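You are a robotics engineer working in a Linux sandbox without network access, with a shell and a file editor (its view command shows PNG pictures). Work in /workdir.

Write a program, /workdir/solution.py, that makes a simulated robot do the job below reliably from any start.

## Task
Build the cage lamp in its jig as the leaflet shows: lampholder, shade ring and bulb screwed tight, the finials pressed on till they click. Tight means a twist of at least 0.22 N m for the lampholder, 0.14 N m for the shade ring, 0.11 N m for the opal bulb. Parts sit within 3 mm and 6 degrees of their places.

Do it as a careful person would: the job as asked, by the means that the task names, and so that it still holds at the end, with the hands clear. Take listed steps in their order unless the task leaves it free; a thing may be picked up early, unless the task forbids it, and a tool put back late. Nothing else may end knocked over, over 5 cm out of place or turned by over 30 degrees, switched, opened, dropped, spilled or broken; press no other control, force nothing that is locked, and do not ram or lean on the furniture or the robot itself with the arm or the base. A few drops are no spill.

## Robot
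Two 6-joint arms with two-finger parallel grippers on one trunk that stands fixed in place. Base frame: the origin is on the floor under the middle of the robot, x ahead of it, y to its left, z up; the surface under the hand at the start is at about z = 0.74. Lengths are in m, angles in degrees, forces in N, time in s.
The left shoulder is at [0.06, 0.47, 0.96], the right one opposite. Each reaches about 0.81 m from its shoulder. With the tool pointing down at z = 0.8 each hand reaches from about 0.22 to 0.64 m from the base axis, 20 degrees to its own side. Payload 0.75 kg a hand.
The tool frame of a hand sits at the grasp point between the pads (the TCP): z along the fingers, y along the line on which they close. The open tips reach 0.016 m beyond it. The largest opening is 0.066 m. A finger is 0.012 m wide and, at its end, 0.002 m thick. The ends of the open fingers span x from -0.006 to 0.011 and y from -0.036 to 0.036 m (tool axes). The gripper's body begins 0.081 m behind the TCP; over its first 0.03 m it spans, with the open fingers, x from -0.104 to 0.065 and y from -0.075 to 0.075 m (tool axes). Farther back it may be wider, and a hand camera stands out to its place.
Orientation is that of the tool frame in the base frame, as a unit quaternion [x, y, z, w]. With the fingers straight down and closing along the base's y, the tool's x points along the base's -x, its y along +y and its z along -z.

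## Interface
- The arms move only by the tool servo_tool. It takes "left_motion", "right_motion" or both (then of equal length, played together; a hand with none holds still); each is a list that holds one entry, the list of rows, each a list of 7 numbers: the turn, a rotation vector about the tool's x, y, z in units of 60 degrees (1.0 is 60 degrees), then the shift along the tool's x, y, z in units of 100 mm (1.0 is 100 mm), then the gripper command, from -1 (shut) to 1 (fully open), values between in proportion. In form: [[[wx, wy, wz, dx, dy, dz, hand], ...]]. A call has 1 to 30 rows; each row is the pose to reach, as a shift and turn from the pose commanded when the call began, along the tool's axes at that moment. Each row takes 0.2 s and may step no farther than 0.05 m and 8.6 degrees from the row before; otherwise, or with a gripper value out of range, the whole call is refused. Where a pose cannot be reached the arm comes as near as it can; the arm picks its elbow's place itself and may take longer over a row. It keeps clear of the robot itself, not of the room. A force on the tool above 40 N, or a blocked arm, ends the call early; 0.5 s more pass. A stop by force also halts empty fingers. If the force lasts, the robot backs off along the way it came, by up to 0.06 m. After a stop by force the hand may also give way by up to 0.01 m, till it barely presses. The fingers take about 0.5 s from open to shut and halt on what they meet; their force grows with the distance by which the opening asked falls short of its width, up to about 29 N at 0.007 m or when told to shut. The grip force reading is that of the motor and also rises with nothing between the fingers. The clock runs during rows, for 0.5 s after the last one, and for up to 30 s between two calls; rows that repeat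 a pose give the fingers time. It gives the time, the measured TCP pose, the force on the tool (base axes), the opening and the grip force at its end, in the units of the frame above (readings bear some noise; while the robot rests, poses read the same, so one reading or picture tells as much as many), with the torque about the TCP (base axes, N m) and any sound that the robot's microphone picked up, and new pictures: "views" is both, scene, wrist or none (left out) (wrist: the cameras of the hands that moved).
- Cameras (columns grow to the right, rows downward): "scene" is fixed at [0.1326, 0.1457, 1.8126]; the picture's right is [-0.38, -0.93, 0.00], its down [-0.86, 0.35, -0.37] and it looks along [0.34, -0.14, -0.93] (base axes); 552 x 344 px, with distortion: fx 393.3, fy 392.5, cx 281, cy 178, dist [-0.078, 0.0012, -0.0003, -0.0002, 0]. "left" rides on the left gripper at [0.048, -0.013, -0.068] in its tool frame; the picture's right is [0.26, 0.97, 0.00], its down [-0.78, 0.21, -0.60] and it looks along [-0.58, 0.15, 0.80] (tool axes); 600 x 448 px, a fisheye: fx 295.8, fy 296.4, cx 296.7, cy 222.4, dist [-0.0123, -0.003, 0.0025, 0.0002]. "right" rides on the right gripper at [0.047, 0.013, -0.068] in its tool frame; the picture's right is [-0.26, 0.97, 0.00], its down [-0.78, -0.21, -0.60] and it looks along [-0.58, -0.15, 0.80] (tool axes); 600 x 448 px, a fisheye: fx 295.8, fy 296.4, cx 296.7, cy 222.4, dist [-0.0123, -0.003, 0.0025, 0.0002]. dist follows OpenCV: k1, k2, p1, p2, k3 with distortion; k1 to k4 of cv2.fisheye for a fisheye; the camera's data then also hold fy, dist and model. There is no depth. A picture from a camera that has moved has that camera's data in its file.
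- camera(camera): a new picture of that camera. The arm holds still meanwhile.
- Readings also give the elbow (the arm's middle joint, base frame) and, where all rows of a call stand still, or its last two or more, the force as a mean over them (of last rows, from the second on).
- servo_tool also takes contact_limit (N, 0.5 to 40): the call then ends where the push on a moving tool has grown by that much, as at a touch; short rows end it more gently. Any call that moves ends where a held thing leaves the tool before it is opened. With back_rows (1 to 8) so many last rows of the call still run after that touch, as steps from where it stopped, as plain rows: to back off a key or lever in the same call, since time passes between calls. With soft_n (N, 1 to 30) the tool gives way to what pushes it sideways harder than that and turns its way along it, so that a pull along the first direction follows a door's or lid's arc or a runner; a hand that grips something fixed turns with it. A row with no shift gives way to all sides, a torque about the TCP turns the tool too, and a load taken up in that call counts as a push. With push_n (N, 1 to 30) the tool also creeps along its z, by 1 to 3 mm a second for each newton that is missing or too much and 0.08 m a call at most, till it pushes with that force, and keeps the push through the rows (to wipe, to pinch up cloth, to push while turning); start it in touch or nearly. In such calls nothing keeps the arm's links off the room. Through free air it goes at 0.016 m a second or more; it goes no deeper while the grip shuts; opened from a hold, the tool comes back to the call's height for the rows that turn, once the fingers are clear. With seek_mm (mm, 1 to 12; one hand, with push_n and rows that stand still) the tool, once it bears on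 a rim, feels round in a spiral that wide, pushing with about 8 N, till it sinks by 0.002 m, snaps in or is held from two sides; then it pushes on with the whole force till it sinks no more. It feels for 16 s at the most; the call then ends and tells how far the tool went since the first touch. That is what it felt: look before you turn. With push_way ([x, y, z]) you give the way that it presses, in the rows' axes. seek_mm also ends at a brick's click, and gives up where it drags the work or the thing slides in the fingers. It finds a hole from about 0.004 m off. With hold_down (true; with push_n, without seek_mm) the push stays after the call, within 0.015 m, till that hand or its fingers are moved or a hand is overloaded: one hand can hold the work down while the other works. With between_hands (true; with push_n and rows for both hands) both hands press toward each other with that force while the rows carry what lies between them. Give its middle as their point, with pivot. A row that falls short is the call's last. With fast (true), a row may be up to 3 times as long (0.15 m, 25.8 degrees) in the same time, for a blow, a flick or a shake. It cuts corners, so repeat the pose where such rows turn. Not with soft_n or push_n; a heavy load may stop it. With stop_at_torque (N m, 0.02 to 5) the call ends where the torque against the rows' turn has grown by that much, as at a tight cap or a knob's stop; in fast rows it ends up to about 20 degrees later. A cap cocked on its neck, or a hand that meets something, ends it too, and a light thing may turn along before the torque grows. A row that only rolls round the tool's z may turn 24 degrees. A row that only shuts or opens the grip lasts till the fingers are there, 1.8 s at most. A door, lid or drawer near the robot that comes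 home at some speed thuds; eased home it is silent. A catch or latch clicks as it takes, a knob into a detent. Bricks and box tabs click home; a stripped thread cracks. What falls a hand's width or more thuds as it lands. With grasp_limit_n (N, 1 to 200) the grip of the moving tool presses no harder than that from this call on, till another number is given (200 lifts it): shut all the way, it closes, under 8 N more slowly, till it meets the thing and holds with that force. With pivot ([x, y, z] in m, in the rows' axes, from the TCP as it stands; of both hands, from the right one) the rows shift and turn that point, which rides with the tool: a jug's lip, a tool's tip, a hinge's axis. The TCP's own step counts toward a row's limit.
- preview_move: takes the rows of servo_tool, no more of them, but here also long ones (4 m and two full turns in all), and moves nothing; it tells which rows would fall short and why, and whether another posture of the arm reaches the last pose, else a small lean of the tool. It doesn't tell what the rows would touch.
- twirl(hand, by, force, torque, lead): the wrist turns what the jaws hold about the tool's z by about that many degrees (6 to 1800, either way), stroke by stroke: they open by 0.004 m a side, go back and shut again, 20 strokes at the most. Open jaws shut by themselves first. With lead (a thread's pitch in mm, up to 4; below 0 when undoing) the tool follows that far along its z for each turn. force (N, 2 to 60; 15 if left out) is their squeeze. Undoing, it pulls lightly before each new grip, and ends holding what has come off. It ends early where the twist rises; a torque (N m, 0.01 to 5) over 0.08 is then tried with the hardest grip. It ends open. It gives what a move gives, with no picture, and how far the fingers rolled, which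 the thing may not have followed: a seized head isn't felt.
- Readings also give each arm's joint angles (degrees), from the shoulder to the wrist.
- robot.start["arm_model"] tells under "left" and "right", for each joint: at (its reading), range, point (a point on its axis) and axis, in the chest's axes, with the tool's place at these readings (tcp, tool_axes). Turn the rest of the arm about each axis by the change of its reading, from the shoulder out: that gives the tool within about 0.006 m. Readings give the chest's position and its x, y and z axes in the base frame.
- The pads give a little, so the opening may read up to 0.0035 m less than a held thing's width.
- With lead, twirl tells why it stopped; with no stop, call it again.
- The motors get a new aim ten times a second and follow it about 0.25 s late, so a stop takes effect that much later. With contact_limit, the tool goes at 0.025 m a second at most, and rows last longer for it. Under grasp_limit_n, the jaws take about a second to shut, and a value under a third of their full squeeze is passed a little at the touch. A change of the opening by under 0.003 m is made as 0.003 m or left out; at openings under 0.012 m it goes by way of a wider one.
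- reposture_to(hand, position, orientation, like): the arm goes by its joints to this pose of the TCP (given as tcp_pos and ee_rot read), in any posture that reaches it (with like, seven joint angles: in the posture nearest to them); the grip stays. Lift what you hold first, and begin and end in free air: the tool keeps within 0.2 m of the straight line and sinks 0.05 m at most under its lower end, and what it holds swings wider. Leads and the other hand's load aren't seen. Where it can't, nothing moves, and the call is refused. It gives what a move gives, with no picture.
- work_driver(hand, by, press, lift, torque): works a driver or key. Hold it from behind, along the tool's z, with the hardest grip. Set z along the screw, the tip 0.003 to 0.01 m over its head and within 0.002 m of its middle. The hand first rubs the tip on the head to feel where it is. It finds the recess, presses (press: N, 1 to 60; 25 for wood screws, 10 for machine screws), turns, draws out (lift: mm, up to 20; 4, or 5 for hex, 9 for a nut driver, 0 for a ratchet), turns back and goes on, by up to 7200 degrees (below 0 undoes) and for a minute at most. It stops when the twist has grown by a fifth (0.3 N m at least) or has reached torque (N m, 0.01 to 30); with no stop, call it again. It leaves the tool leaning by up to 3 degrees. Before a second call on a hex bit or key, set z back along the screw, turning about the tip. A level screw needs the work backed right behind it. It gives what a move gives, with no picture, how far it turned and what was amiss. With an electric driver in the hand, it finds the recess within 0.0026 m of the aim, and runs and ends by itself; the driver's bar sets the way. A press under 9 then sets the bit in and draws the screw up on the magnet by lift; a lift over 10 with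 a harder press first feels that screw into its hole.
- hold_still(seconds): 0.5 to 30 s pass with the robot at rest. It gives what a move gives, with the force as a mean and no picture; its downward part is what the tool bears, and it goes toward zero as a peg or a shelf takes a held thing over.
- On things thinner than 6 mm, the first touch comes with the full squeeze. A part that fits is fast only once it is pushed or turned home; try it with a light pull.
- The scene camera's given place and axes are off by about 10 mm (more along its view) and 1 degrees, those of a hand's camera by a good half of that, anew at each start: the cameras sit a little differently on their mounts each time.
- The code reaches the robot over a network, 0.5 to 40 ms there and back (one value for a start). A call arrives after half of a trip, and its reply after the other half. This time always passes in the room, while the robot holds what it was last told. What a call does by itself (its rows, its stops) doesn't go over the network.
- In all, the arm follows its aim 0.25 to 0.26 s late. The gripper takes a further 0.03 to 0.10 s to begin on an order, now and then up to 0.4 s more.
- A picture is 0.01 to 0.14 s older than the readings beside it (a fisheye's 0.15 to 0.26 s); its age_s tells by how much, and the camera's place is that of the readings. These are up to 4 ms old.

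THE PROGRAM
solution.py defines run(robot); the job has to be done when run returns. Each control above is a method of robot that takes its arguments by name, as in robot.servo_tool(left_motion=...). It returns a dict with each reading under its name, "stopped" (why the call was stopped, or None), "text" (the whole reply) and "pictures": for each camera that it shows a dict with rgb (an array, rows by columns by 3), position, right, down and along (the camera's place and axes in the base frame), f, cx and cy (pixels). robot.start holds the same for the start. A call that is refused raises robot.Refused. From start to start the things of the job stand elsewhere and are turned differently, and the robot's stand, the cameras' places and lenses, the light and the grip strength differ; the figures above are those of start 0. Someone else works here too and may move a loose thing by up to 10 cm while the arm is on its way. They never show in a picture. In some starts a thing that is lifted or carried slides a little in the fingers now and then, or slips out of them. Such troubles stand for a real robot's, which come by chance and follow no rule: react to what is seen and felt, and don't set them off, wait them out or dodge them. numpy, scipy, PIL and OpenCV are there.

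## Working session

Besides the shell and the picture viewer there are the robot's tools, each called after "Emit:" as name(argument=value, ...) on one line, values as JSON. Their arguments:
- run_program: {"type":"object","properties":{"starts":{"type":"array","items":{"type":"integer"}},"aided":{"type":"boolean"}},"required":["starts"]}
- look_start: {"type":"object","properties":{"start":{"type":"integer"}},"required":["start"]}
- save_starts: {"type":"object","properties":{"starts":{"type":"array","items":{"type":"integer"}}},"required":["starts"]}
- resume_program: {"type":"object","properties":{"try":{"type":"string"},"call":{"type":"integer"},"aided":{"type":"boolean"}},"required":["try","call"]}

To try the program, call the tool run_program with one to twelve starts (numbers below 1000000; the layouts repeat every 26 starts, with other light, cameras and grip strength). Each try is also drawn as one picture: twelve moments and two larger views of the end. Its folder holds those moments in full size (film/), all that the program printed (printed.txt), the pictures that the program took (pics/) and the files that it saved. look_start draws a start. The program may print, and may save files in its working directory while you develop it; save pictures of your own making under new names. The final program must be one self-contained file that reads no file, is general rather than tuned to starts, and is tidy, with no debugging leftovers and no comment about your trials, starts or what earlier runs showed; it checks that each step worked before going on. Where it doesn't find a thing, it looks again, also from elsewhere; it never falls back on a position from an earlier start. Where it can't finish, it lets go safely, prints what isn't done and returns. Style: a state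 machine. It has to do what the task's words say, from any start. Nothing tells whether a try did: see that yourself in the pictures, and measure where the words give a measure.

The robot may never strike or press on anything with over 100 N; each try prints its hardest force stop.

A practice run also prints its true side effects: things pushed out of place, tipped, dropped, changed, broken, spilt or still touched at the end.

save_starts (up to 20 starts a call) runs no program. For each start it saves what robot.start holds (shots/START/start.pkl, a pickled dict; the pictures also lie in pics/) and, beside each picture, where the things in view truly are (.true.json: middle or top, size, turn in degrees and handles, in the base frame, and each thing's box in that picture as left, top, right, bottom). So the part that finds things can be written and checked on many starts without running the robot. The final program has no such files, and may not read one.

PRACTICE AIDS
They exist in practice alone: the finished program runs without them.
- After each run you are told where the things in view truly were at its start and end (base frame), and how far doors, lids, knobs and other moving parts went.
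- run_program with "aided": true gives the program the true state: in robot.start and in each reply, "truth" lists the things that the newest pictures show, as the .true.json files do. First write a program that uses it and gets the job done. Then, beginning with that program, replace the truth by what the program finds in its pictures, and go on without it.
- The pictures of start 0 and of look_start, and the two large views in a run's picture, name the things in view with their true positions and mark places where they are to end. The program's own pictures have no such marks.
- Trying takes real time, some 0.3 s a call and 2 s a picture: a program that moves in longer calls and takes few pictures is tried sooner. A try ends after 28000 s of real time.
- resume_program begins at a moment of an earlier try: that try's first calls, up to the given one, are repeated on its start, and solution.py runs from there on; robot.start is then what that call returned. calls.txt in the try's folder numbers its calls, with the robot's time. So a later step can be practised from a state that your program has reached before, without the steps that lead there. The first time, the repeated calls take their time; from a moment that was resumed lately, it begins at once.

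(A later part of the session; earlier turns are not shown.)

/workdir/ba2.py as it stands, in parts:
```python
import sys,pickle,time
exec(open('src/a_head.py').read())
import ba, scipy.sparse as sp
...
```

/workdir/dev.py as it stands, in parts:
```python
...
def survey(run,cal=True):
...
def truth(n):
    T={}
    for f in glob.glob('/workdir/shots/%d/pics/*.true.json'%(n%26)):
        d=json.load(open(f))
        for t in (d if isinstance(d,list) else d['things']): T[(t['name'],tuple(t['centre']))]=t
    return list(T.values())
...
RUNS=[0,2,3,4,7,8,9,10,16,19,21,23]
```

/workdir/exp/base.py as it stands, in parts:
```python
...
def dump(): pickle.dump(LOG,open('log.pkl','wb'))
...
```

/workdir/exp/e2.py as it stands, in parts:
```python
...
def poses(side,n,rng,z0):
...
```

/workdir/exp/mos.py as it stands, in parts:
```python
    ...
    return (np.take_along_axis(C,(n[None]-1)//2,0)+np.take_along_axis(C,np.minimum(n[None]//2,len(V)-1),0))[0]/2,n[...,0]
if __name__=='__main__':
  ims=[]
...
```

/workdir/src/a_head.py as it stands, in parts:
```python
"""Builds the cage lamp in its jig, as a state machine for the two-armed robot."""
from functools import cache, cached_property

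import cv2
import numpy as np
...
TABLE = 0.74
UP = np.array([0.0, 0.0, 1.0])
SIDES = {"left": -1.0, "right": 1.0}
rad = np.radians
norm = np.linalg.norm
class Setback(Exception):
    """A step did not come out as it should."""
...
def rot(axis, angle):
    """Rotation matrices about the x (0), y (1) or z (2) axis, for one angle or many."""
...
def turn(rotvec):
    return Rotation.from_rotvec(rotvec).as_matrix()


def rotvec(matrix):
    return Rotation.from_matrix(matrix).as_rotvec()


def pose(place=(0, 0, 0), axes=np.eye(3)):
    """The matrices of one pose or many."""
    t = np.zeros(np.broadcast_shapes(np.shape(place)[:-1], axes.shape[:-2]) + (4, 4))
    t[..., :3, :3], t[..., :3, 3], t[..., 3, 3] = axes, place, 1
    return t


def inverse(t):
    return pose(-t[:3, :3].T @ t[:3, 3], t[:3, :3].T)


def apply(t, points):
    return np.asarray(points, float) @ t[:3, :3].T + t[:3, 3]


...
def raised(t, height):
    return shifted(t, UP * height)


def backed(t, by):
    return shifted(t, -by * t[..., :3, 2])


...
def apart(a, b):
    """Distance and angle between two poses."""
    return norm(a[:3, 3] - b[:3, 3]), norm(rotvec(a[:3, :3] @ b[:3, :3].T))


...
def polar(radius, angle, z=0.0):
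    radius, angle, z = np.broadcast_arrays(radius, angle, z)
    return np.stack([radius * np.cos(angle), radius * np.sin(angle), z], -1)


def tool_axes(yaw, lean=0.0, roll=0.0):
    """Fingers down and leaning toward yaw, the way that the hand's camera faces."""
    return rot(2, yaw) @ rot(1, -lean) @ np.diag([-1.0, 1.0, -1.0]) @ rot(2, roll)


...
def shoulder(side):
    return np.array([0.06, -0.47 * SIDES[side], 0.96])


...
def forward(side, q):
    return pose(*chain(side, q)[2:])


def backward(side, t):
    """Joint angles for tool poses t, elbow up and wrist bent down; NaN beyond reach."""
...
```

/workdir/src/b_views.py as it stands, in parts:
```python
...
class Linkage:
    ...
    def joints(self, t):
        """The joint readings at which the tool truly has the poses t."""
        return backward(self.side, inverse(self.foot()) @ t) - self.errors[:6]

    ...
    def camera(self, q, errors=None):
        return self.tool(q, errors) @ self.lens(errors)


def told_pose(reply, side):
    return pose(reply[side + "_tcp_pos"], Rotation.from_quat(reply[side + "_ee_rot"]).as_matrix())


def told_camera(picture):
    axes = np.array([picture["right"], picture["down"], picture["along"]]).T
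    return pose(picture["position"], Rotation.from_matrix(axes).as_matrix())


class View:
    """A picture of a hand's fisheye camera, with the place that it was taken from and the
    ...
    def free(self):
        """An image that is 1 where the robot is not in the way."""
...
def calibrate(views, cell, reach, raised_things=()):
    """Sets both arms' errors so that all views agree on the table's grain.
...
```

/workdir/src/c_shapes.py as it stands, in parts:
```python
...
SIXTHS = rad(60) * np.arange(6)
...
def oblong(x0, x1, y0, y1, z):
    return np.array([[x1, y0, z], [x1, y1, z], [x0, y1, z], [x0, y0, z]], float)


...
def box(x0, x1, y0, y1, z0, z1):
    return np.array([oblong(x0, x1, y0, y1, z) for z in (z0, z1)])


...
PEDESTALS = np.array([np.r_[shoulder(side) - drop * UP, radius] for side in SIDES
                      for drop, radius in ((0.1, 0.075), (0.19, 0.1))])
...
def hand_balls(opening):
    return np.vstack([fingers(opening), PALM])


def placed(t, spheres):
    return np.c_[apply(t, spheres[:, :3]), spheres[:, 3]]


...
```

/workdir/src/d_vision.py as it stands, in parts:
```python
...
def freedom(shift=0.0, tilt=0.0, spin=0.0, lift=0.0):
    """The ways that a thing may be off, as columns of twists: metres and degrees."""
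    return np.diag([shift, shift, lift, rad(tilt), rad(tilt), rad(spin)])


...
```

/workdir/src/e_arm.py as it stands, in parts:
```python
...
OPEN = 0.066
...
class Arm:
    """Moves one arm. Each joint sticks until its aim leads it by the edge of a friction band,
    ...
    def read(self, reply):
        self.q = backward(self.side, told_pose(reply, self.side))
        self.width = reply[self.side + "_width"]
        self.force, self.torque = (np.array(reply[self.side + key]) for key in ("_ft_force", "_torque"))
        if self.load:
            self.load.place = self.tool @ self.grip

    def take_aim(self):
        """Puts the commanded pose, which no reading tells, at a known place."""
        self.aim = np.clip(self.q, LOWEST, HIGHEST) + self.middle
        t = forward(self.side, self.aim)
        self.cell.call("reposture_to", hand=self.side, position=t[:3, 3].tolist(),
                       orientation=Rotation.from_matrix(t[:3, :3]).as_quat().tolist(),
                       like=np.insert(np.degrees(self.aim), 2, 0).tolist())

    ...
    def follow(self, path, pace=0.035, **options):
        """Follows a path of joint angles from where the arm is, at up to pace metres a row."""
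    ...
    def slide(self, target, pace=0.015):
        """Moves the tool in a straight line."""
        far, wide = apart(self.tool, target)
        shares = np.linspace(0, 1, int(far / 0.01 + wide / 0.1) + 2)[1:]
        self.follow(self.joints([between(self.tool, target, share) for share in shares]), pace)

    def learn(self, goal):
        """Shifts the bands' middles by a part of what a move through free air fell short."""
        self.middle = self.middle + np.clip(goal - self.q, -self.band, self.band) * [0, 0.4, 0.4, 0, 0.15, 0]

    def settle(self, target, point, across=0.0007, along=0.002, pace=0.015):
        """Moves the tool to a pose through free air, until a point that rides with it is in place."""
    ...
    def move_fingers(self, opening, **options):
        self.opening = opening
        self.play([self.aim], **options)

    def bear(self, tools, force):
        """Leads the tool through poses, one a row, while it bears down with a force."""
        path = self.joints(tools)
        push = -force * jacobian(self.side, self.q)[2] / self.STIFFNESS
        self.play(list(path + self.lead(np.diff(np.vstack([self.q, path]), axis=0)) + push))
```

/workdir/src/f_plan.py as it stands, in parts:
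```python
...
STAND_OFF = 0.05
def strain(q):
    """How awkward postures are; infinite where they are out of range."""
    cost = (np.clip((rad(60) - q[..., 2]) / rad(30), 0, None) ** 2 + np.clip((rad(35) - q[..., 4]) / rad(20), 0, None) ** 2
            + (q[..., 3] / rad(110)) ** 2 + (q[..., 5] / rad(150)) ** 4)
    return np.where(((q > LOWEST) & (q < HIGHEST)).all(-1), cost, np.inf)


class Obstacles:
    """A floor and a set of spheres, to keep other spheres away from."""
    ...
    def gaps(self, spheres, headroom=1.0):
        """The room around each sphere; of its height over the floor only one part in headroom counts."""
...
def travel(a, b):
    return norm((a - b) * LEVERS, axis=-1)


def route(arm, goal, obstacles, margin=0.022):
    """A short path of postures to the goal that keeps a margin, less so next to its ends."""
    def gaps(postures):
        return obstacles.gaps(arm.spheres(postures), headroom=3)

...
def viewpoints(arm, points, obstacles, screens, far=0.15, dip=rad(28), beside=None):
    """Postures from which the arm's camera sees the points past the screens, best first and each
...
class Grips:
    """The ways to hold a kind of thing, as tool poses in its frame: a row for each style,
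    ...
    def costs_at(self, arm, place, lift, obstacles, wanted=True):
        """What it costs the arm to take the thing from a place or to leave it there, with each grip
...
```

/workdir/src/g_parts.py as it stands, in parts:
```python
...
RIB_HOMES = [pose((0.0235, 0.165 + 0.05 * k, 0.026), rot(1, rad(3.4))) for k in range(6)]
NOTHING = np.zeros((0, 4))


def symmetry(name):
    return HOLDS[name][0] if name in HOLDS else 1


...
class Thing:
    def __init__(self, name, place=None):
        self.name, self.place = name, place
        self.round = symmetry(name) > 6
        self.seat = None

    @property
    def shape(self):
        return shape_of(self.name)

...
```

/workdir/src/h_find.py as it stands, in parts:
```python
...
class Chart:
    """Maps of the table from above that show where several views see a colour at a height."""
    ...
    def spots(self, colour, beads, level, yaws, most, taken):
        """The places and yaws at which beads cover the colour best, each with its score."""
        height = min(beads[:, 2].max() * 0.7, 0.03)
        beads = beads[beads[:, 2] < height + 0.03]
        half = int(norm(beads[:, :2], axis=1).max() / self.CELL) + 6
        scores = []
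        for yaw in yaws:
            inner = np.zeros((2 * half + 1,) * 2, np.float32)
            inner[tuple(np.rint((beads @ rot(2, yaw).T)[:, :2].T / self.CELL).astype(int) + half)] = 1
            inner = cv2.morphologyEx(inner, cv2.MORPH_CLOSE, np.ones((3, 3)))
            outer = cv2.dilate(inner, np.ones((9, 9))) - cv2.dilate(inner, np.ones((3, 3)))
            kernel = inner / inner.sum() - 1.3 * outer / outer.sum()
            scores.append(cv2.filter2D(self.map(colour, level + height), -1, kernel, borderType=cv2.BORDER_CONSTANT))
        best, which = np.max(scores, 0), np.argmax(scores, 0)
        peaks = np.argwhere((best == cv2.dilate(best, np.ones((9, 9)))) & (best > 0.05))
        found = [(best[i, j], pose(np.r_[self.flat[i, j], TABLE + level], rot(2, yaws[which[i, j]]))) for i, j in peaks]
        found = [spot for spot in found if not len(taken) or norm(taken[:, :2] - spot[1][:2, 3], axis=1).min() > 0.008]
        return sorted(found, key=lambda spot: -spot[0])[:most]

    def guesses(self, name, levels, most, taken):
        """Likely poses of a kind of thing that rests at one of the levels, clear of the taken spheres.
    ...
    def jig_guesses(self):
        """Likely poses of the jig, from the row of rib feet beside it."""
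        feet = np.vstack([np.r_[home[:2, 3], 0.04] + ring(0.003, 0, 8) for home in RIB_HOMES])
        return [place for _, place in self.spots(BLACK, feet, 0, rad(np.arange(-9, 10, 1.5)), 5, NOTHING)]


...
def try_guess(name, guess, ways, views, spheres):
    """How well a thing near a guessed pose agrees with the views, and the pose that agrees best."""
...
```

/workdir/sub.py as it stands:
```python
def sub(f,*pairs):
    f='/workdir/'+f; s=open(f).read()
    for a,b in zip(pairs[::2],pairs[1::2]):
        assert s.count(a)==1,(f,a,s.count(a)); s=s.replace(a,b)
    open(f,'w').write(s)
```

```bash
cd /workdir; cat > src/i_carry.py <<'P'
# ------------------------------------------------------------------ carries

HOVER, LIFT = 0.012, 0.035


def level(millimetres, yaw=0.0, radius=0.0):
    return pose(polar(radius / 1000, yaw, millimetres / 1000), rot(2, yaw))


# The leaflet's steps: the part, the thing that takes it, its poses on that thing, and the height
# over such a pose at which it first meets the lamp.
ASSEMBLY = {
    "cord grip": ("jig", [level(12)], 0.021),
    "collar": ("cord grip", [level(26)], 0.0712),
    "hub": ("cord grip", [level(42)], 0.0552),
    "lampholder": ("cord grip", [level(82.5)], 0.0147),
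    "sleeve": ("lampholder", [level(-14.5)], 0.07),
    "shade ring": ("lampholder", [level(35.5)], 0.02),
    "bulb": ("lampholder", [level(31)], 0.0245),
    "rib": ("hub", [level(26, yaw, 40) for yaw in SIXTHS + rad(30)], 0.02),
    "hoop": ("hub", [level(195, rad(30))], 0.0152),
    "finial": ("rib", [level(175.6, 0, 28)], 0.0104),
}
TIGHT = {"lampholder": 0.22, "shade ring": 0.14, "bulb": 0.11}


class Seat:
    """A place for a part: on a base, or with none on the table or in the air."""

    def __init__(self, offset, base=None, entry=0.0):
        self.offset, self.base, self.entry = offset, base, entry

    @property
    def place(self):
        return self.base.place @ self.offset if self.base else self.offset


def seats_for(name, fitted):
    """The seats for a kind of part on the things fitted so far that are still empty."""
    base_name, offsets, entry = ASSEMBLY[name]
    return [Seat(offset, base, entry) for base in fitted if base.name == base_name for offset in offsets
            if not any(t.seat and t.seat.base is base and np.array_equal(t.seat.offset, offset) for t in fitted)]


def finished_lamp(jig):
    things = [jig]
    for name in ASSEMBLY:
        things += [Thing(name, seat.place) for seat in seats_for(name, things)]
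    return things[1:]


class Carry:
    """An arm takes a thing with a copy of one style of grip and leaves it at a seat with another copy."""

    def __init__(self, cost, arm, thing, style, take, seat, leave):
        grips = thing.grips
        self.cost, self.arm, self.thing, self.seat = cost, arm, thing, seat
        self.hold, self.width = grips.poses[style, take], grips.widths[style]
        self.turn = grips.turns[leave] @ inverse(grips.turns[take])

    @property
    def goal(self):
        return self.seat.place @ self.turn


def strokes(costs):
    """For each copy of a grip, how many clockwise steps to further copies stay possible."""
    possible = [np.isfinite(np.roll(costs, k, 1)) for k in range(costs.shape[1] // 2 + 1)]
    return np.cumprod(possible, 0)[1:].sum(0)


class Carrier:
    """Finds the carries that bring one of some like things to one of some seats."""

    EASY, DETOUR = 3.0, 2.5

    def __init__(self, cell, things):
        self.cell, self.things, self.grips = cell, things, things[0].grips
        self.takes = {(arm, thing): self.take_costs(arm, thing, thing.place) for thing in things for arm in cell.arms}

    def take_costs(self, arm, thing, place):
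        obstacles = Obstacles(self.cell.spheres([thing]))
        return self.grips.costs_at(arm, place, self.cell.lift_for(thing), obstacles) + self.grips.costs[:, None]

    def leave_costs(self, arm, seat, without=()):
        obstacles = Obstacles(self.cell.spheres(without))
        costs = self.grips.costs_at(arm, seat.place, seat.entry + HOVER, obstacles)
        if seat.base and self.things[0].name in TIGHT:
            steps = strokes(costs)
            costs = np.where(steps >= 2, costs + np.clip(2 - steps / 4, 0, 2), np.inf)
        return costs + 0.8 * (1 + (seat.place @ self.grips.poses)[..., 2, 2])

    @staticmethod
    def join(arm, thing, takes, seat, leaves):
        totals = takes.min(1) + leaves.min(1)
        style = totals.argmin()
        return Carry(totals[style], arm, thing, style, takes[style].argmin(), seat, leaves[style].argmin())

    def direct(self, leaves):
        return min((self.join(arm, thing, takes, seat, costs) for (arm, thing), takes in self.takes.items()
                    for (other, seat), costs in leaves.items() if other is arm), key=lambda carry: carry.cost)

    def aside(self, most=4):
        """Carries to free spots on the table."""
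        for spot in self.cell.free_spots(self.things[0].shape.radius)[:most]:
            seat = Seat(spot)
            carry = self.direct({(arm, seat): self.leave_costs(arm, seat) for arm in self.cell.arms})
            if np.isfinite(carry.cost):
                yield carry

    def by_table(self, leaves):
        for first in self.aside():
            takes = {arm: self.take_costs(arm, first.thing, first.goal) for arm in self.cell.arms}
            then = min(self.join(arm, first.thing, takes[arm], seat, costs).cost for (arm, seat), costs in leaves.items())
            if np.isfinite(then):
                return first.cost + then, [first]
        return np.inf, []

    def by_hand(self, leaves):
        """Two carries that meet in the air, where one hand takes the thing from the other."""
        grips, chance = self.grips, np.random.default_rng(3)
        axes = Rotation.random(1500, random_state=3).as_matrix()
        places = pose(chance.normal([0.3, 0, 1.03], [0.06, 0.12, 0.05], (1500, 3)) - axes @ self.things[0].shape.middle, axes)
        obstacles = Obstacles(self.cell.spheres(self.things))

        def cheapest(table, arm):
            rows = [(costs[style].min(), key, style, costs[style].argmin()) for (own, key), costs in table.items()
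                    if own is arm for style in np.flatnonzero(np.isfinite(costs).any(1))]
            return sorted(rows, key=lambda row: row[0])[:60]

        def hands(style, copy):
            hold, opening = grips.poses[style, copy], grips.opening(grips.widths[style])
            return np.vstack([placed(backed(hold, back), hand_balls(opening)) for back in (0, STAND_OFF / 2, STAND_OFF)])

        pairs = sorted(((a[0] + b[0], giver, a[1:], b[1:], copy) for giver in self.cell.arms
                        for a in cheapest(self.takes, giver) for b in cheapest(leaves, giver.other)
                        for copy in range(0, len(grips.turns), 3)), key=lambda pair: pair[0])
        best, tried = (np.inf, []), 0
        for cost, giver, (thing, style, take), (seat, next_style, leave), copy in pairs[:3000]:
            if cost > best[0] or tried > 25:
                break
            one, two = hands(style, take), hands(next_style, copy)
            if (norm(one[:, None, :3] - two[:, :3], axis=-1) - one[:, 3:] - two[:, 3]).min() < 0.008:
                continue
            tried += 1
            postures = [arm.linkage.joints(np.array([places @ hold, backed(places @ hold, STAND_OFF)])) for arm, hold in
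                        ((giver, grips.poses[style, take]), (giver.other, grips.poses[next_style, copy]))]
            costs = cost + sum(strain(q).max(0) for q in postures) + 0.3 * (1 - axes[:, 2, 2])
            for k in np.argsort(costs)[:8]:
                if costs[k] >= best[0]:
                    break
                one, two = (arm.spheres(q[:, k], OPEN).reshape(-1, 4) for arm, q in zip((giver, giver.other), postures))
                links = two[two[:, 3] > 0.04]
                if (obstacles.gaps(np.vstack([one, two, thing.spheres(places[k])]), headroom=3).min() > 0.03
                        and (norm(one[:, None, :3] - links[:, :3], axis=-1) - one[:, 3:] - links[:, 3]).min() > 0.02):
                    best = costs[k], [Carry(cost, giver, thing, style, take, Seat(places[k]), take),
                                      Carry(cost, giver.other, thing, next_style, copy, seat, leave)]
        return best

    def plan(self, seats):
        leaves = {(arm, seat): self.leave_costs(arm, seat, self.things) for seat in seats for arm in self.cell.arms}
        carry = self.direct(leaves)
        if carry.cost < self.EASY:
            return [carry]
        cost, carries = (self.by_hand if self.things[0].name in ("rib", "bulb", "cord grip") else self.by_table)(leaves)
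        if cost + self.DETOUR < carry.cost:
            return carries
        if np.isinf(carry.cost):
            raise Setback(f"no way was found to carry the {self.things[0].name}")
        return [carry]
P
cat > src/j_cell.py <<'P'
# -------------------------------------------------------------------- cell

# Poses of a hand over the table: x, distance to its own side, z, and inward yaw and lean.
SURVEY = [(0.44, 0.42, 1.06, -5, -8), (0.42, 0.52, 1.04, 80, 10), (0.46, 0.24, 1.07, 20, 0),
          (0.38, 0.10, 1.04, -70, -12), (0.29, 0.14, 1.04, 5, -5), (0.42, 0.06, 1.03, 45, 25)]
PARK = (0.27, 0.42, 1.07, 20, 0)


def posture(side, x, y, z, yaw, lean):
    s = SIDES[side]
    return backward(side, pose([x, -s * y, z], tool_axes(s * rad(yaw), rad(lean))))


class Cell:
    """The robot and what it knows of the things on the table."""

    def __init__(self, robot):
        self.robot, self.things, self.heard = robot, [], ""
        self.floor = 0.96
        self.arms = [Arm(self, side) for side in SIDES]
        for arm in self.arms:
            arm.read(robot.start)
            arm.linkage.mount = inverse(told_pose(robot.start, arm.side)) @ told_camera(robot.start["pictures"][arm.side])

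    def call(self, name, **arguments):
        reply = getattr(self.robot, name)(**arguments)
        for arm in self.arms:
            arm.read(reply)
        self.heard += " ".join(line for line in reply["text"].splitlines() if not line.startswith(("left", "right", "chest", "time")))
        return reply

    def look(self, arm):
        return View(arm, self.robot.camera(camera=arm.side)["pictures"][arm.side])

    def named(self, name):
        return [thing for thing in self.things if thing.name == name]

    @property
    def jig(self):
        return self.named("jig")[0]

    @property
    def fitted(self):
        return [self.jig] + [thing for thing in self.things if thing.seat]

    def spheres(self, without=()):
        return np.vstack([PEDESTALS] + [thing.spheres() for thing in self.things if thing not in without])

    def lift_for(self, thing):
        """How far a thing has to rise to come free."""
        return LIFT

    def free_spots(self, radius):
        """Clear places on the table that both hands reach, best first."""
        spots = apply(self.jig.place, np.stack(np.meshgrid(np.arange(-0.19, 0.12, 0.02), np.arange(-0.3, 0.4, 0.02), 0), -1).reshape(-1, 3))
        room = cKDTree(self.spheres()[:, :2]).query(spots[:, :2])[0] - radius
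        reach = np.max([norm(spots[:, :2] - shoulder(side)[:2], axis=1) for side in SIDES], 0)
        costs = np.maximum(reach, 0.58) - np.minimum(room, 0.07) - 0.7 * np.minimum(norm(spots - self.jig.place[:3, 3], axis=1), 0.2)
        return [pose(spots[k]) for k in np.argsort(costs) if room[k] > 0.03]

    def path_to(self, arm, goal, margin=0.022):
        without = [own.load for own in self.arms]
        return route(arm, goal, Obstacles(np.vstack([self.spheres(without), arm.other.spheres()]), self.floor), margin)

    def go(self, arm, goal, then=()):
        """Takes an arm to a posture. The other arm makes room for that and for the postures to follow."""
        other, idle = arm.other, posture(arm.other.side, *PARK)
        movable = not other.load and travel(other.q, idle) > 0.03
        crowded = Obstacles(other.spheres(), 0).gaps(arm.spheres(np.array([goal, *then]))).min() < 0.02
        path = None if crowded and movable else self.path_to(arm, goal)
        if path is None and movable:
            self.go_alone(other, idle)
        self.go_alone(arm, goal, path)

    def go_alone(self, arm, goal, path=None):
        for margin in (0.022, 0.008, 0.002):
            path = self.path_to(arm, goal, margin) if path is None else path
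        if path is None:
            raise Setback(f"no path was found for the {arm.side} arm")
        arm.follow(path, 0.035 if arm.load else 0.045)
        arm.learn(goal)

    def watch(self, arm, points, spared=NOTHING, **wishes):
        """Views of the points by an empty hand that keeps clear of the spared spheres: one, or none."""
        screens = np.vstack([self.spheres(), arm.other.spheres(loaded=False)])
        for _, goal in viewpoints(arm, points, Obstacles(np.vstack([screens, spared])), screens, **wishes)[:3]:
            if travel(goal, arm.q) < 0.001:
                if arm.opening < OPEN:
                    arm.move_fingers(OPEN)
                return [self.look(arm)]
            path = self.path_to(arm, goal)
            if path is not None:
                arm.opening = OPEN
                self.go_alone(arm, goal, path)
                return [self.look(arm)]
        return []

    def measure(self, guesses, views):
        return Fit(guesses, views, lambda thing: self.spheres([thing]), 0.001)

    def chart(self, views):
        corners = apply(self.jig.place, oblong(-0.235, 0.33, -0.64, 0.64, 0))[:, :2]
        return Chart(views, corners.min(0), corners.max(0))

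    def candidates(self, name, chart, levels, most, ways):
        """Poses for a kind of thing that is not placed yet, each with its support, best first."""
        spheres = self.spheres()
        taken = self.spheres(self.named("racks") if max(levels) else ())
        found = [max((try_guess(name, guess, ways, chart.views, spheres) for guess in group), key=lambda fit: fit[0])
                 for group in chart.guesses(name, levels, most, taken)]
        return sorted(found, key=lambda fit: -fit[0] * (0.85 + 0.15 * fit[1][2, 2]))

    def adopt(self, name, found, count=1):
        """Adds things at the best of the found poses that are sure enough and apart."""
        for support, place in found:
            thing = Thing(name, place)
            if (support > thing.sure and len(self.named(name)) < count
                    and all(norm(thing.middle - like.middle) > 0.012 for like in self.named(name))):
                self.things.append(thing)

    def scan(self):
        """Views of the whole table from both hands, which are calibrated on them."""
        left, right = self.arms
        views = []
        for arm, stops in ((right, SURVEY[::-1]), (left, SURVEY)):
            for stop in stops:
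                self.go(arm, posture(arm.side, *stop))
                views.append(self.look(arm))
        return views

    def take_stock(self, views):
        """Finds the jig, the racks, the leaflet and the parts."""
        calibrate(views, 0.002, 20)
        calibrate(views, 0.0015, 6)
        self.things = []
        self.adopt("jig", sorted((try_guess("jig", guess, freedom(0.004, spin=1.5), views, NOTHING)
                                  for guess in Chart(views, (0.25, -0.4), (0.7, 0.7)).jig_guesses()), key=lambda fit: -fit[0]))
        if not self.things:
            raise Setback("the jig was not found")
        jig, racks = self.jig, Thing("racks", self.jig.place)
        calibrate(views, 0.00125, 3, [apply(jig.place, corners.reshape(-1, 3) / 1000) for corners in RAISED])
        racks.place = self.measure([(racks, freedom(0.002, spin=0.7))], views).places[0]
        jig.place = try_guess("jig", racks.place, freedom(0.001), views, NOTHING)[1]
        self.things.append(racks)
        chart, home = self.chart(views), racks.place
        self.adopt("leaflet", self.candidates("leaflet", chart, [0], 2, freedom(0.012, 1, 2)))
        self.adopt("rib", [try_guess("rib", home @ t, freedom(0.002, 1, 2, 0.001), views, self.spheres()) for t in RIB_HOMES], 6)
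        self.adopt("cord grip", [try_guess("cord grip", home @ GRIP_HOME, freedom(0.002, 1, 5), views, self.spheres())])
        self.adopt("bulb", [try_guess("bulb", home @ BULB_HOME, freedom(0.002, 2, lift=0.002), views, self.spheres())])
        for name, height in (("hub", 0), ("hoop", 0.012), ("collar", 0), ("shade ring", 0.024), ("sleeve", 0), ("bulb", 0),
                             ("lampholder", 0.024), ("finial", 0)):
            count = 6 if name == "finial" else 1
            if not self.named(name):
                self.adopt(name, self.candidates(name, chart, [height], count + 1 + count // 3, resting(name, 0.004)), count)
        self.floor = TABLE
P
python - <<'P'
from sub import sub
sub('src/g_parts.py','''NOTHING =''','''GRIP_HOME, BULB_HOME = pose((0.105, -0.195, 0.004)), pose((0.105, -0.381, 0.004))
RAISED = [box(-60, 60, -60, 60, 0, 33), box(70, 140, -420, -160, 0, 26), box(-10, 50, 135, 445, 0, 26),
          box(-165, 35, -395, -305, 0, 14)]
NOTHING =''','''        self.seat = None
''','''        self.sure = 0.33 if name == "hoop" else 0.52
        self.seat = None
''','''def symmetry(name):''','''def resting(name, shift):
    """The freedom of a thing that lies loose."""
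    if name in ("hoop", "rib", "cord grip", "bulb"):
        return freedom(shift, 2, 5, 0.001)
    return freedom(shift, spin=7)


def symmetry(name):''')
P
cat > t.py <<'P'
from dev import *
NAMES={'cord grip':'cord grip','collar':'lamp collar','hub':'slotted hub','sleeve':'brass sleeve','hoop':'cage hoop','lampholder':'lampholder','shade ring':'shade ring','bulb':'opal bulb','finial':'brass finial','rib':'cage rib'}
adopt0=Cell.adopt
def adopt(s,name,found,count=1):
    out.append(name+' '+' '.join('%.2f%s'%(a,'L' if p[2,2]<.5 else '') for a,p in found)); adopt0(s,name,found,count)
Cell.adopt=adopt
for n in RUNS[int(sys.argv[1])::int(sys.argv[2])]:
    f,V=survey(n,False); t0=time.time(); out=[]
    c=Cell.__new__(Cell); c.arms=f.arms; c.things=[]; c.take_stock(V)
    T=truth(n); J=c.jig.place; r0=[t['centre'] for t in T if t['name']=='cage rib']
    print(n,'%.0fs'%(time.time()-t0),len(c.things),' | '.join(out))
    P=[];Q=[];N=[]
    for t in T:
        for th in c.things:
            if NAMES.get(th.name)==t['name'] and norm(th.middle-t['centre'])<.022: P.append(th.middle); Q.append(t['centre']); N.append(th.name)
    P,Q=np.array(P),np.array(Q); k=np.array([x not in('rib','hoop','bulb') for x in N]); a,b=P[k]-P[k].mean(0),Q[k]-Q[k].mean(0); yaw=np.arctan2((a[:,0]*b[:,1]-a[:,1]*b[:,0]).sum(),(a[:,:2]*b[:,:2]).sum())
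    E=(P-P[k].mean(0))@rot(2,yaw).T+Q[k].mean(0)-Q
    print('   ',len(T),len(N),' '.join('%s(%.0f,%.0f,%.0f)'%(x[:4],*e) for x,e in zip(N,E*1e3)))
    pickle.dump([(t.name,t.place) for t in c.things],open('shots/%d/found.pkl'%n,'wb'))
P
export OMP_NUM_THREADS=1; (python t.py 0 2 > /tmp/o0 2>&1 & python t.py 1 2 > /tmp/o1 2>&1; wait); cat /tmp/o0 /tmp/o1
```

```text
0 15s 22 jig 0.84 0.29 0.28 0.28 0.24 | leaflet 0.19 0.19 | rib 0.85 0.86 0.86 0.82 0.81 0.85 | cord grip 0.65 | bulb 0.22 | hub 0.92 | hoop 0.73 0.21 | collar 0.82 0.40 | shade ring 0.91 0.61 | sleeve 0.78 0.45L 0.23L 0.17 | bulb 0.81L 0.29L | lampholder 0.87 0.31L 0.26L 0.18 | finial 0.88 0.88 0.80 0.79 0.74 0.79L 0.65 0.75L 0.74L 0.73L 0.68L 0.62L 0.47 0.48L 0.35 0.34 0.37L 0.34L
    16 16 cord(-0,-0,-0) coll(0,0,0) hub(-0,-0,0) slee(-0,-0,-0) rib(-0,1,1) rib(0,1,1) rib(0,0,0) rib(0,0,0) rib(-0,-0,1) rib(0,-0,0) hoop(0,1,1) lamp(0,-0,-0) shad(0,-0,-0) bulb(-0,-2,-1) fini(0,-0,0) fini(0,1,0)
3 15s 23 jig 0.75 0.38 0.30 0.26 0.23 | leaflet 0.75 0.14 | rib 0.85 0.84 0.85 0.84 0.82 0.78 | cord grip 0.53 | bulb 0.14 | hub 0.81 | hoop 0.64 0.19 | collar 0.82 0.30 | shade ring 0.81 0.32 | sleeve 0.65 0.44L 0.15 0.12L | bulb 0.74L 0.12L | lampholder 0.81 0.33L 0.26L 0.08 | finial 0.87 0.85 0.84 0.80 0.75 0.81L 0.79L 0.75L 0.63 0.71L 0.69L 0.60L 0.33L 0.24 0.24L 0.18 0.20L 0.02
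    16 16 cord(0,-0,-0) coll(1,-0,0) hub(-1,0,0) slee(-0,-0,-0) rib(0,1,1) rib(-0,1,1) rib(-0,0,1) rib(-0,1,1) rib(0,0,0) rib(-0,1,1) hoop(-0,0,1) lamp(1,-1,-0) shad(0,-0,-0) bulb(0,-2,-0) fini(-0,0,0) fini(-1,1,0)
7 15s 23 jig 0.80 0.25 0.23 0.23 0.23 | leaflet 0.75 0.49 | rib 0.86 0.84 0.85 0.85 0.85 0.84 | cord grip 0.63 | bulb 0.16 | hub 0.90 | hoop 0.72 0.16 | collar 0.85 0.23 | shade ring 0.88 0.19 | sleeve 0.83 0.64L 0.13 0.16L | bulb 0.78L 0.42L | lampholder 0.82 0.30L 0.23 0.21L | finial 0.82 0.81 0.80 0.77 0.75 0.81L 0.73L 0.73L 0.73L 0.61 0.70L 0.59 0.69L 0.64L 0.31 0.34L 0.30L 0.25
    16 16 cord(0,-0,-0) coll(-1,-1,0) hub(-0,0,0) slee(-1,-1,-0) rib(-1,2,2) rib(-1,2,1) rib(-1,1,2) rib(-1,1,1) rib(-0,1,1) rib(-1,0,1) hoop(-0,-0,1) lamp(-0,-1,-0) shad(1,-1,-0) bulb(2,-1,0) fini(-1,1,0) fini(2,3,0)
9 16s 22 jig 0.79 0.40 0.33 0.26 0.25 | leaflet 0.44 0.18 | rib 0.86 0.84 0.85 0.85 0.84 0.83 | cord grip 0.65 | bulb 0.21 | hub 0.86 | hoop 0.71 0.21 | collar 0.83 0.41 | shade ring 0.87 0.29 | sleeve 0.83 0.65L 0.18L 0.12 | bulb 0.76L 0.30L | lampholder 0.89L 0.32 0.19 0.16L | finial 0.87 0.86 0.85 0.84 0.84 0.77 0.84L 0.77L 0.76L 0.76L 0.75L 0.70L 0.30 0.20 0.23L 0.22L 0.18 0.21L
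    16 16 cord(0,-0,-0) coll(1,-0,0) hub(-0,0,0) slee(-0,1,-0) rib(-0,1,0) rib(-0,0,1) rib(-0,0,0) rib(-0,-0,0) rib(0,0,-0) rib(-0,-0,0) hoop(0,-0,0) lamp(0,-0,0) shad(0,-1,-0) bulb(4,-1,-2) fini(-1,0,0) fini(-0,0,0)
16 15s 22 jig 0.78 0.32 0.27 0.24 0.24 | leaflet 0.26 0.21 | rib 0.81 0.80 0.78 0.77 0.83 0.84 | cord grip 0.57 | bulb 0.15 | hub 0.84 | hoop 0.67 0.20 | collar 0.80 0.34 | shade ring 0.86 0.52 | sleeve 0.64 0.43L 0.26L 0.14 | bulb 0.74L 0.26L | lampholder 0.83L 0.31 0.22 0.22L | finial 0.83 0.81 0.79 0.76 0.72 0.72 0.74L 0.73L 0.68L 0.68L 0.67L 0.67L 0.47 0.50L 0.17 0.17L 0.04 0.03L
    16 16 cord(-0,0,-0) coll(-0,-0,0) hub(0,-0,0) slee(-1,-1,-0) rib(0,1,1) rib(0,1,1) rib(0,1,1) rib(0,1,1) rib(0,1,1) rib(0,1,1) hoop(-0,0,1) lamp(-0,-0,0) shad(0,-0,-0) bulb(0,1,-0) fini(-0,1,0) fini(1,0,0)
21 16s 22 jig 0.79 0.30 0.28 0.27 0.23 | leaflet 0.25 0.25 | rib 0.82 0.83 0.81 0.83 0.83 0.82 | cord grip 0.65 | bulb 0.26 | hub 0.89 | hoop 0.72 0.25 | collar 0.81 0.35 | shade ring 0.90 0.45 | sleeve 0.78 0.56L 0.24 0.26L | bulb 0.78L 0.27L | lampholder 0.79 0.35L 0.17 0.19L | finial 0.84 0.83 0.81 0.78 0.77 0.76 0.78L 0.76L 0.75L 0.74L 0.70L 0.70L 0.47 0.46L 0.28L 0.25L 0.13 0.08
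    16 16 cord(0,-0,-0) coll(0,-0,0) hub(0,0,0) slee(-0,0,-0) rib(-1,1,-0) rib(-0,0,0) rib(-0,1,0) rib(-0,1,0) rib(-0,0,0) rib(-0,0,0) hoop(-0,-1,1) lamp(-0,-1,-0) shad(0,-1,-0) bulb(2,-1,-0) fini(-1,1,0) fini(0,1,0)
2 15s 22 jig 0.80 0.27 0.27 0.27 0.25 | leaflet 0.29 0.28 | rib 0.88 0.86 0.84 0.80 0.82 0.86 | cord grip 0.56 | bulb 0.23 | hub 0.84 | hoop 0.68 | collar 0.85 0.41 | shade ring 0.85 0.57 | sleeve 0.73 0.40L 0.21L 0.11 | bulb 0.78L 0.49L | lampholder 0.87 0.32L 0.27L 0.18 | finial 0.89 0.85 0.83 0.81 0.80 0.73 0.81L 0.76L 0.73L 0.73L 0.69L 0.67L 0.47 0.49L 0.37 0.30L 0.10L 0.03
    16 16 cord(-0,-0,-0) coll(1,-0,0) hub(-0,0,0) slee(-0,0,-0) rib(-0,0,1) rib(-0,-0,1) rib(-0,-0,1) rib(-0,-0,1) rib(-0,-0,0) rib(-0,0,1) hoop(1,0,-1) lamp(-0,0,-0) shad(0,0,-0) bulb(-1,-0,-0) fini(-0,-1,0) fini(0,0,0)
4 14s 23 jig 0.74 0.26 0.24 0.23 0.21 | leaflet 0.72 0.49 | rib 0.85 0.86 0.85 0.86 0.83 0.81 | cord grip 0.67 | bulb 0.18 | hub 0.86 | hoop 0.69 0.30 | collar 0.79 0.10 | shade ring 0.83 0.13 | sleeve 0.74 0.45L 0.35L 0.28 | bulb 0.77L 0.20L | lampholder 0.66 0.42L 0.35L 0.19 | finial 0.89 0.88 0.86 0.83 0.81 0.80 0.83L 0.79L 0.78L 0.76L 0.73L 0.72L 0.30 0.35L 0.31L 0.25 0.23L 0.18
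    16 16 cord(0,0,-0) coll(0,-1,0) hub(-0,-0,0) slee(-0,0,-0) rib(0,-0,0) rib(0,0,0) rib(0,-0,0) rib(0,-0,-0) rib(0,-0,-0) rib(0,-0,-0) hoop(-0,0,1) lamp(-0,-0,-0) shad(0,0,-0) bulb(1,-0,-0) fini(0,0,0) fini(0,-0,0)
8 15s 22 jig 0.84 0.34 0.29 0.28 0.27 | leaflet 0.23 0.18 | rib 0.82 0.78 0.79 0.84 0.84 0.84 | cord grip 0.54 | bulb 0.19 | hub 0.89 | hoop 0.74 0.18 | collar 0.80 0.15 | shade ring 0.91 0.28 | sleeve 0.72 0.36L 0.17L 0.14 | bulb 0.85L 0.35L | lampholder 0.86 0.32L 0.21 0.23L | finial 0.86 0.79 0.75 0.72 0.71 0.67 0.72L 0.70L 0.69L 0.68L 0.66L 0.65L 0.47L 0.33 0.30 0.30L 0.22L 0.19
    16 16 cord(1,-1,-0) coll(0,0,0) hub(-0,-0,0) slee(-0,0,-0) rib(0,-0,1) rib(0,-0,1) rib(0,-0,1) rib(0,-0,0) rib(0,-0,-0) rib(0,-0,-0) hoop(-1,1,1) lamp(0,0,-0) shad(-0,-0,-0) bulb(-0,-2,-1) fini(-0,0,0) fini(-0,0,0)
10 15s 22 jig 0.83 0.32 0.25 0.24 0.22 | leaflet 0.20 0.20 | rib 0.82 0.84 0.82 0.76 0.75 0.78 | cord grip 0.57 | bulb 0.19 | hub 0.90 | hoop 0.63 | collar 0.80 0.31 | shade ring 0.77 0.22 | sleeve 0.72 0.59L 0.21L 0.16 | bulb 0.80L 0.28L | lampholder 0.85 0.27L 0.17 0.19L | finial 0.87 0.83 0.79 0.79 0.78 0.74 0.77L 0.74L 0.74L 0.73L 0.70L 0.67L 0.38L 0.22 0.19 0.13L 0.05L 0.02
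    16 16 cord(-0,-1,-0) coll(0,-0,0) hub(-0,0,0) slee(-0,0,-0) rib(1,1,1) rib(1,1,1) rib(1,1,1) rib(1,1,1) rib(1,1,0) rib(0,0,1) hoop(-1,0,0) lamp(0,0,-0) shad(-0,-0,-0) bulb(1,1,-0) fini(0,1,0) fini(-0,0,0)
19 15s 22 jig 0.80 0.35 0.29 0.27 0.23 | leaflet 0.16 0.14 | rib 0.85 0.84 0.84 0.82 0.81 0.81 | cord grip 0.63 | bulb 0.66 | hub 0.92 | hoop 0.75 0.15 | collar 0.86 0.39 | shade ring 0.92 0.54 | sleeve 0.72 0.36L 0.21L 0.13 | lampholder 0.81 0.36L 0.24 0.17L | finial 0.89 0.87 0.86 0.86 0.77 0.71 0.83L 0.82L 0.81L 0.73L 0.73L 0.64L 0.55 0.57L 0.42 0.42L 0.35 0.34L
    16 16 cord(-0,0,-0) coll(1,-0,0) hub(0,0,0) slee(-0,1,-0) rib(-0,-1,-0) rib(-0,-1,-1) rib(-0,-1,0) rib(-0,-0,0) rib(-0,-0,-0) rib(-0,-0,-0) hoop(0,0,0) lamp(0,-0,-0) shad(-0,0,-0) bulb(-1,1,2) fini(0,-1,0) fini(-0,-0,0)
23 15s 23 jig 0.79 0.28 0.27 0.25 0.24 | leaflet 0.84 0.84 | rib 0.85 0.86 0.85 0.88 0.83 0.87 | cord grip 0.63 | bulb 0.21 | hub 0.90 | hoop 0.71 0.17 | collar 0.82 0.14 | shade ring 0.90 0.18 | sleeve 0.76 0.52L 0.20L 0.15 | bulb 0.82L 0.24L | lampholder 0.91L 0.28 0.22L 0.08 | finial 0.93 0.85 0.85 0.85 0.79 0.75 0.81L 0.79L 0.77L 0.74L 0.73L 0.72L 0.53 0.50L 0.27 0.24 0.28L 0.27L
    16 16 cord(0,0,-0) coll(1,-0,0) hub(-1,0,0) slee(-0,-0,-0) rib(0,0,0) rib(0,0,0) rib(0,0,0) rib(0,0,0) rib(-0,0,-0) rib(-0,0,1) hoop(-1,0,1) lamp(0,-0,0) shad(-0,-0,-0) bulb(-2,-1,-0) fini(-0,0,0) fini(-1,0,0)
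```

```bash
cd /workdir; python - <<'P'
from sub import sub
sub('src/h_find.py','beads[beads[:, 2] < height + 0.03]','beads[beads[:, 2] < 0.12]','cv2.MORPH_CLOSE, np.ones((3, 3))','cv2.MORPH_CLOSE, np.ones((5, 5))')
sub('src/g_parts.py','0.33 if name == "hoop" else 0.52','0.4 if name == "cord grip" else 0.5')
sub('src/j_cell.py','> 0.012 for like','> 0.014 for like')
P
export OMP_NUM_THREADS=1; (python t.py 0 2 > /tmp/o0 2>&1 & python t.py 1 2 > /tmp/o1 2>&1; wait); cat /tmp/o0 /tmp/o1 | grep jig | cut -c1-70; cp t.py exp/t_find.py
cat > src/k_job.py <<'P'
# ------------------------------------------------------------ state machine

class Job:
    """Each state is a method that does one piece of the work and returns the next state."""

    def __init__(self, robot):
        self.cell = Cell(robot)
        self.carries, self.tidied = [], []

    def run(self):
        state = self.survey
        while state:
            state = self.step(state)

    def step(self, state):
        return state()

    @property
    def carry(self):
        return self.carries[0]

    def survey(self):
        cell = self.cell
        for arm in cell.arms:
            arm.take_aim()
        cell.take_stock(cell.scan())
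        return self.tidy

    def tidy(self):
        """Moves parts away from the jig that the growing lamp would put out of reach."""
        cell, order = self.cell, list(ASSEMBLY)
        lamp = finished_lamp(cell.jig)
        for thing in cell.things:
            if thing.name in order[3:] and thing not in self.tidied and norm((thing.middle - cell.jig.middle)[:2]) < 0.19:
                self.tidied.append(thing)
                earlier = order[:order.index(thing.name)]
                gone = [thing] + [other for other in cell.things if other.name in earlier]
                obstacles = Obstacles(np.vstack([cell.spheres(gone)] + [part.spheres() for part in lamp if part.name in earlier]))
                if min(thing.grips.costs_at(arm, thing.place, LIFT, obstacles).min() for arm in cell.arms) > 1.8:
                    self.carries = list(islice(Carrier(cell, [thing]).aside(), 1))
                    if self.carries:
                        return self.fetch
        return self.choose

    def choose(self):
        """Picks the leaflet's next step and plans its carries."""
        cell = self.cell
        for name in ASSEMBLY:
            seats = seats_for(name, cell.fitted)
            if seats:
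                loose = [thing for thing in cell.named(name) if not thing.seat]
                if not loose:
                    raise Setback(f"no {name} is in sight")
                self.carries = Carrier(cell, loose).plan(seats)
                return self.fetch
        return self.finish

    def fetch(self):
        """Brings the hand in front of the thing and looks whether it is still there."""
        cell, arm, thing = self.cell, self.carry.arm, self.carry.thing
        tool = thing.place @ self.carry.hold
        arm.opening = Grips.opening(self.carry.width)
        cell.go(arm, arm.joints(backed(tool, STAND_OFF)), arm.joints([tool, raised(tool, cell.lift_for(thing))]))
        ways = freedom(0.002, 2, 2, 0.002) if arm.other.load is thing else resting(thing.name, 0.002)
        fit = cell.measure([(thing, ways)], [cell.look(arm)])
        if fit.support[0] < thing.sure:
            raise Setback(f"the {thing.name} is not where it was")
        thing.place = fit.places[0]
        return self.grasp

    def grasp(self):
        cell, carry, arm, thing = self.cell, self.carry, self.carry.arm, self.carry.thing
        place, giver = thing.place, arm.other if arm.other.load is thing else None
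        if giver:
            giver.grip = inverse(giver.tool) @ place
        arm.settle(place @ carry.hold, thing.middle, 0.0015, 0.002)
        arm.move_fingers(0, grasp_limit_n=200)
        if not -0.005 < arm.width - carry.width < 0.003 or arm.width < 0.0006:
            raise Setback(f"the fingers missed the {thing.name}")
        off = inverse(place @ carry.hold) @ arm.tool
        arm.take(thing, inverse(carry.hold @ pose(off[:3, 3] * [1, 0, 1], rot(1, rotvec(off[:3, :3])[1]))))
        if giver:
            giver.let_go()
        else:
            arm.slide(raised(arm.tool, cell.lift_for(thing)))
        return self.bring

    def bring(self):
        """Carries the thing to a point over its seat, or to where the other hand takes it."""
        cell, carry, arm = self.cell, self.carry, self.carry.arm
        if len(self.carries) > 1:
            cell.go(arm, arm.joints(carry.goal @ inverse(arm.grip)))
            self.carries.pop(0)
            return self.fetch
        cell.go(arm, arm.joints(self.tool_at(carry.seat.entry + HOVER)), arm.joints([self.tool_at(0), backed(self.tool_at(0), STAND_OFF)]))
        return self.align if carry.seat.base else self.set_down

    def tool_at(self, height):
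        """The pose of the tool at which its load is a height over its seat."""
        return self.carry.goal @ pose(height * UP) @ inverse(self.carry.arm.grip)

    def set_down(self):
        arm, thing = self.carry.arm, self.carry.thing
        arm.slide(self.tool_at(-0.003), 0.008)
        arm.let_go()
        thing.place = self.carry.goal
        return self.tidy

    def align(self):
        """Measures the held part against the lamp, from its own hand and from the other one."""
        cell, carry, arm, thing = self.cell, self.carry, self.carry.arm, self.carry.thing
        base, mouth = carry.seat.base, apply(carry.goal, carry.seat.entry * UP)
        views = [cell.look(arm)]
        points = np.vstack([apply(part.place, part.shape.points) for part in (thing, base)])
        points = points[np.argsort(norm(points - mouth, axis=1))[np.int32(np.linspace(0, 1, 70, endpoint=False) ** 2 * len(points))]]
        spared = arm.spheres(arm.joints([self.tool_at(0), backed(self.tool_at(0), STAND_OFF)]), OPEN).reshape(-1, 4)
        views += cell.watch(arm.other, points, spared, beside=views[0].eye)
        loose = freedom(0.0007, 0.7, 1, 0.0003) if base.seat else freedom()
        marks = [(mark, freedom()) for mark in cell.fitted if mark is not base and mark.name in ("jig", "hub")]
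        fit = cell.measure([(thing, freedom(0.002, 2, 2, 0.002)), (base, loose)] + marks, views)
        if min(fit.support[0], 1) < thing.sure:
            raise Setback(f"the {thing.name} is not seen in the hand")
        base.place = fit.places[1]
        arm.take(thing, inverse(arm.tool) @ fit.places[0])
        return self.insert

    def insert(self):
        carry, arm = self.carry, self.carry.arm
        arm.settle(self.tool_at(carry.seat.entry + 0.003), apply(carry.goal, carry.seat.entry * UP))
        arm.slide(self.tool_at(0), 0.008)
        arm.let_go()
        carry.thing.seat = carry.seat
        return self.choose

    def finish(self):
        for arm in self.cell.arms:
            self.cell.go(arm, posture(arm.side, *PARK))


def run(robot):
    Job(robot).run()
P
python - <<'P'
from sub import sub
sub('src/a_head.py','cached_property\n','cached_property\nfrom itertools import islice\n')
sub('src/e_arm.py','''    def bear(self''','''    def take(self, thing, grip):
        self.load, self.grip = thing, grip
        thing.place = self.tool @ grip

    def let_go(self):
        """Opens the fingers and draws them back."""
        self.load = None
        self.move_fingers(Grips.opening(self.width))
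        self.slide(backed(self.tool, STAND_OFF), 0.02)

    def bear(self''')
P
cat > mock.py <<'P'
from dev import *
import traceback
class Robot:
    """kinematic stand-in: the arms follow their aims exactly"""
    def __init__(s):
        s.t=0; s.calls=0; s.pics=0; s.cmd={k:forward(k,posture(k,*PARK)) for k in SIDES}; s.w={k:.066 for k in SIDES}; s.job=None
        s.start=s.reply(); s.start['pictures']={k:s.pic(k) for k in SIDES}
    def mount(s,k):
        g=SIDES[k]; return pose([.048,.013*g,-.068],Rotation.from_matrix(np.array([[-.26*g,.97,0],[-.78,-.21*g,-.6],[-.58,-.15*g,.8]]).T).as_matrix())
    def now(s,k):
        q=backward(k,s.cmd[k]); 
        if s.job: q=q-[a for a in s.job.cell.arms if a.side==k][0].middle
        return forward(k,q)
    def pic(s,k):
        c=s.now(k)@s.mount(k)
        return dict(position=c[:3,3],right=c[:3,0],down=c[:3,1],along=c[:3,2],f=295.8,fy=296.4,cx=296.7,cy=222.4,dist=[-.0123,-.003,.0025,.0002],rgb=np.zeros((448,600,3),np.uint8))
    def reply(s):
        r=dict(stopped=None,text='',time_s=s.t); s.calls+=1
        for k in SIDES:
            t=s.now(k); r.update({k+'_tcp_pos':t[:3,3],k+'_ee_rot':Rotation.from_matrix(t[:3,:3]).as_quat(),k+'_width':s.w[k],k+'_ft_force':[0,0,0],k+'_torque':[0,0,0]})
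        return r
    def camera(s,camera): s.pics+=1; return dict(pictures={camera:s.pic(camera)})
    def reposture_to(s,hand,position,orientation,like): s.cmd[hand]=pose(position,Rotation.from_quat(orientation).as_matrix()); s.t+=.8; return s.reply()
    def servo_tool(s,**k):
        for side in SIDES:
            if side+'_motion' in k:
                rows=np.array(k[side+'_motion'][0]); assert len(rows)<=30 and np.isfinite(rows).all(); r=rows[-1]
                s.cmd[side]=s.cmd[side]@pose(r[3:6]*.1,turn(r[:3]*rad(60))); s.t+=.2*len(rows)+.5
                w=(r[6]+1)/2*.066
                s.w[side]=w if w>0 else (s.w[side] if s.shut.get(side) else s.job.carry.width-.002); s.shut[side]=w==0
        return s.reply()
    shut={}
class FakeFit:
    def __init__(s,guesses,views):
        s.places=[t.place for t,_ in guesses]; s.support=[.8]*len(guesses); s.seen=[100]*len(guesses); s.doubt=[np.zeros(6)]*len(guesses)
Cell.measure=lambda s,g,v:FakeFit(g,v)
def mock(n,verbose=True,hook=None):
    r=Robot(); job=Job(r); r.job=job; c=job.cell
    c.things=[Thing(a,b) for a,b in pickle.load(open('/workdir/shots/%d/found.pkl'%n,'rb'))]; c.floor=TABLE
    for a in c.arms: a.read(r.reply()); a.take_aim()
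    state=job.tidy; t0=time.time(); line=''
    while state:
        t1=time.time(); name=state.__name__
        try: state=state()
        except Setback as e:
            print(n,'SETBACK in',name,e); break
        if verbose and name in('choose','tidy') and state==job.fetch:
            def d(k):
                a=k.thing.place@k.hold; b=k.goal@k.hold
                return '%s%.1f(%d>%d)'%(k.arm.side[0],k.cost,np.degrees(np.arccos(-a[2,2])),np.degrees(np.arccos(-b[2,2])))
            line+=' %s:%s%s'%(job.carry.thing.name[:4],'+'.join(d(k) for k in job.carries),'' if job.carries[-1].seat.base else '*')
        if hook: hook(job,name)
        if time.time()-t1>4: line+=' [%s %.0fs]'%(name,time.time()-t1)
    print(n,c.jig.place[:2,3],'cpu %.0f sim %.0f calls %d pics %d'%(time.time()-t0,r.t,r.calls,r.pics),line,flush=True)
    return job
if __name__=='__main__':
    for n in sys.argv[1:]: mock(int(n))
P
time python mock.py 0
```

```text
0 15s 23 jig 0.84 0.29 0.28 0.28 0.24 | leaflet 0.80 0.75 | rib 0.85 0
3 14s 23 jig 0.75 0.38 0.30 0.26 0.23 | leaflet 0.74 0.36 | rib 0.85 0
7 13s 23 jig 0.80 0.25 0.23 0.23 0.23 | leaflet 0.75 0.49 | rib 0.86 0
9 14s 22 jig 0.79 0.40 0.33 0.26 0.25 | leaflet 0.42 0.35 | rib 0.86 0
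16 15s 23 jig 0.78 0.32 0.27 0.24 0.24 | leaflet 0.76 0.42 | rib 0.81 
21 14s 23 jig 0.79 0.30 0.28 0.27 0.23 | leaflet 0.77 0.75 | rib 0.82 
2 14s 23 jig 0.80 0.27 0.27 0.27 0.25 | leaflet 0.50 0.50 | rib 0.88 0
4 13s 23 jig 0.74 0.26 0.24 0.23 0.21 | leaflet 0.73 0.72 | rib 0.85 0
8 13s 23 jig 0.84 0.34 0.29 0.28 0.27 | leaflet 0.79 0.48 | rib 0.82 0
10 12s 23 jig 0.83 0.32 0.25 0.24 0.22 | leaflet 0.78 0.68 | rib 0.82 
19 14s 22 jig 0.80 0.35 0.29 0.27 0.23 | leaflet 0.27 0.15 | rib 0.85 
23 14s 23 jig 0.79 0.28 0.27 0.25 0.24 | leaflet 0.84 0.50 | rib 0.85 
0 SETBACK in choose no way was found to carry the rib
0 [ 0.47 -0.04] cpu 48 sim 441 calls 165 pics 40  fini:l1.0(12>12)* cord:r0.1(12>12) coll:r0.4(12>12) hub:r1.8(36>36) lamp:r0.2(23>23) slee:r0.8(23>23) shad:r0.7(23>23) bulb:r1.5(31>47) rib:l1.0(52>50) [fetch 4s] [bring 13s] rib:l1.2(52>50) rib:l1.1(55>34)+r1.1(16>12) rib:l1.4(55>34)+r1.4(16>12) rib:l2.1(19>47)+r2.1(64>59)
real	0m48.967s
user	0m48.412s
sys	0m0.126s
```

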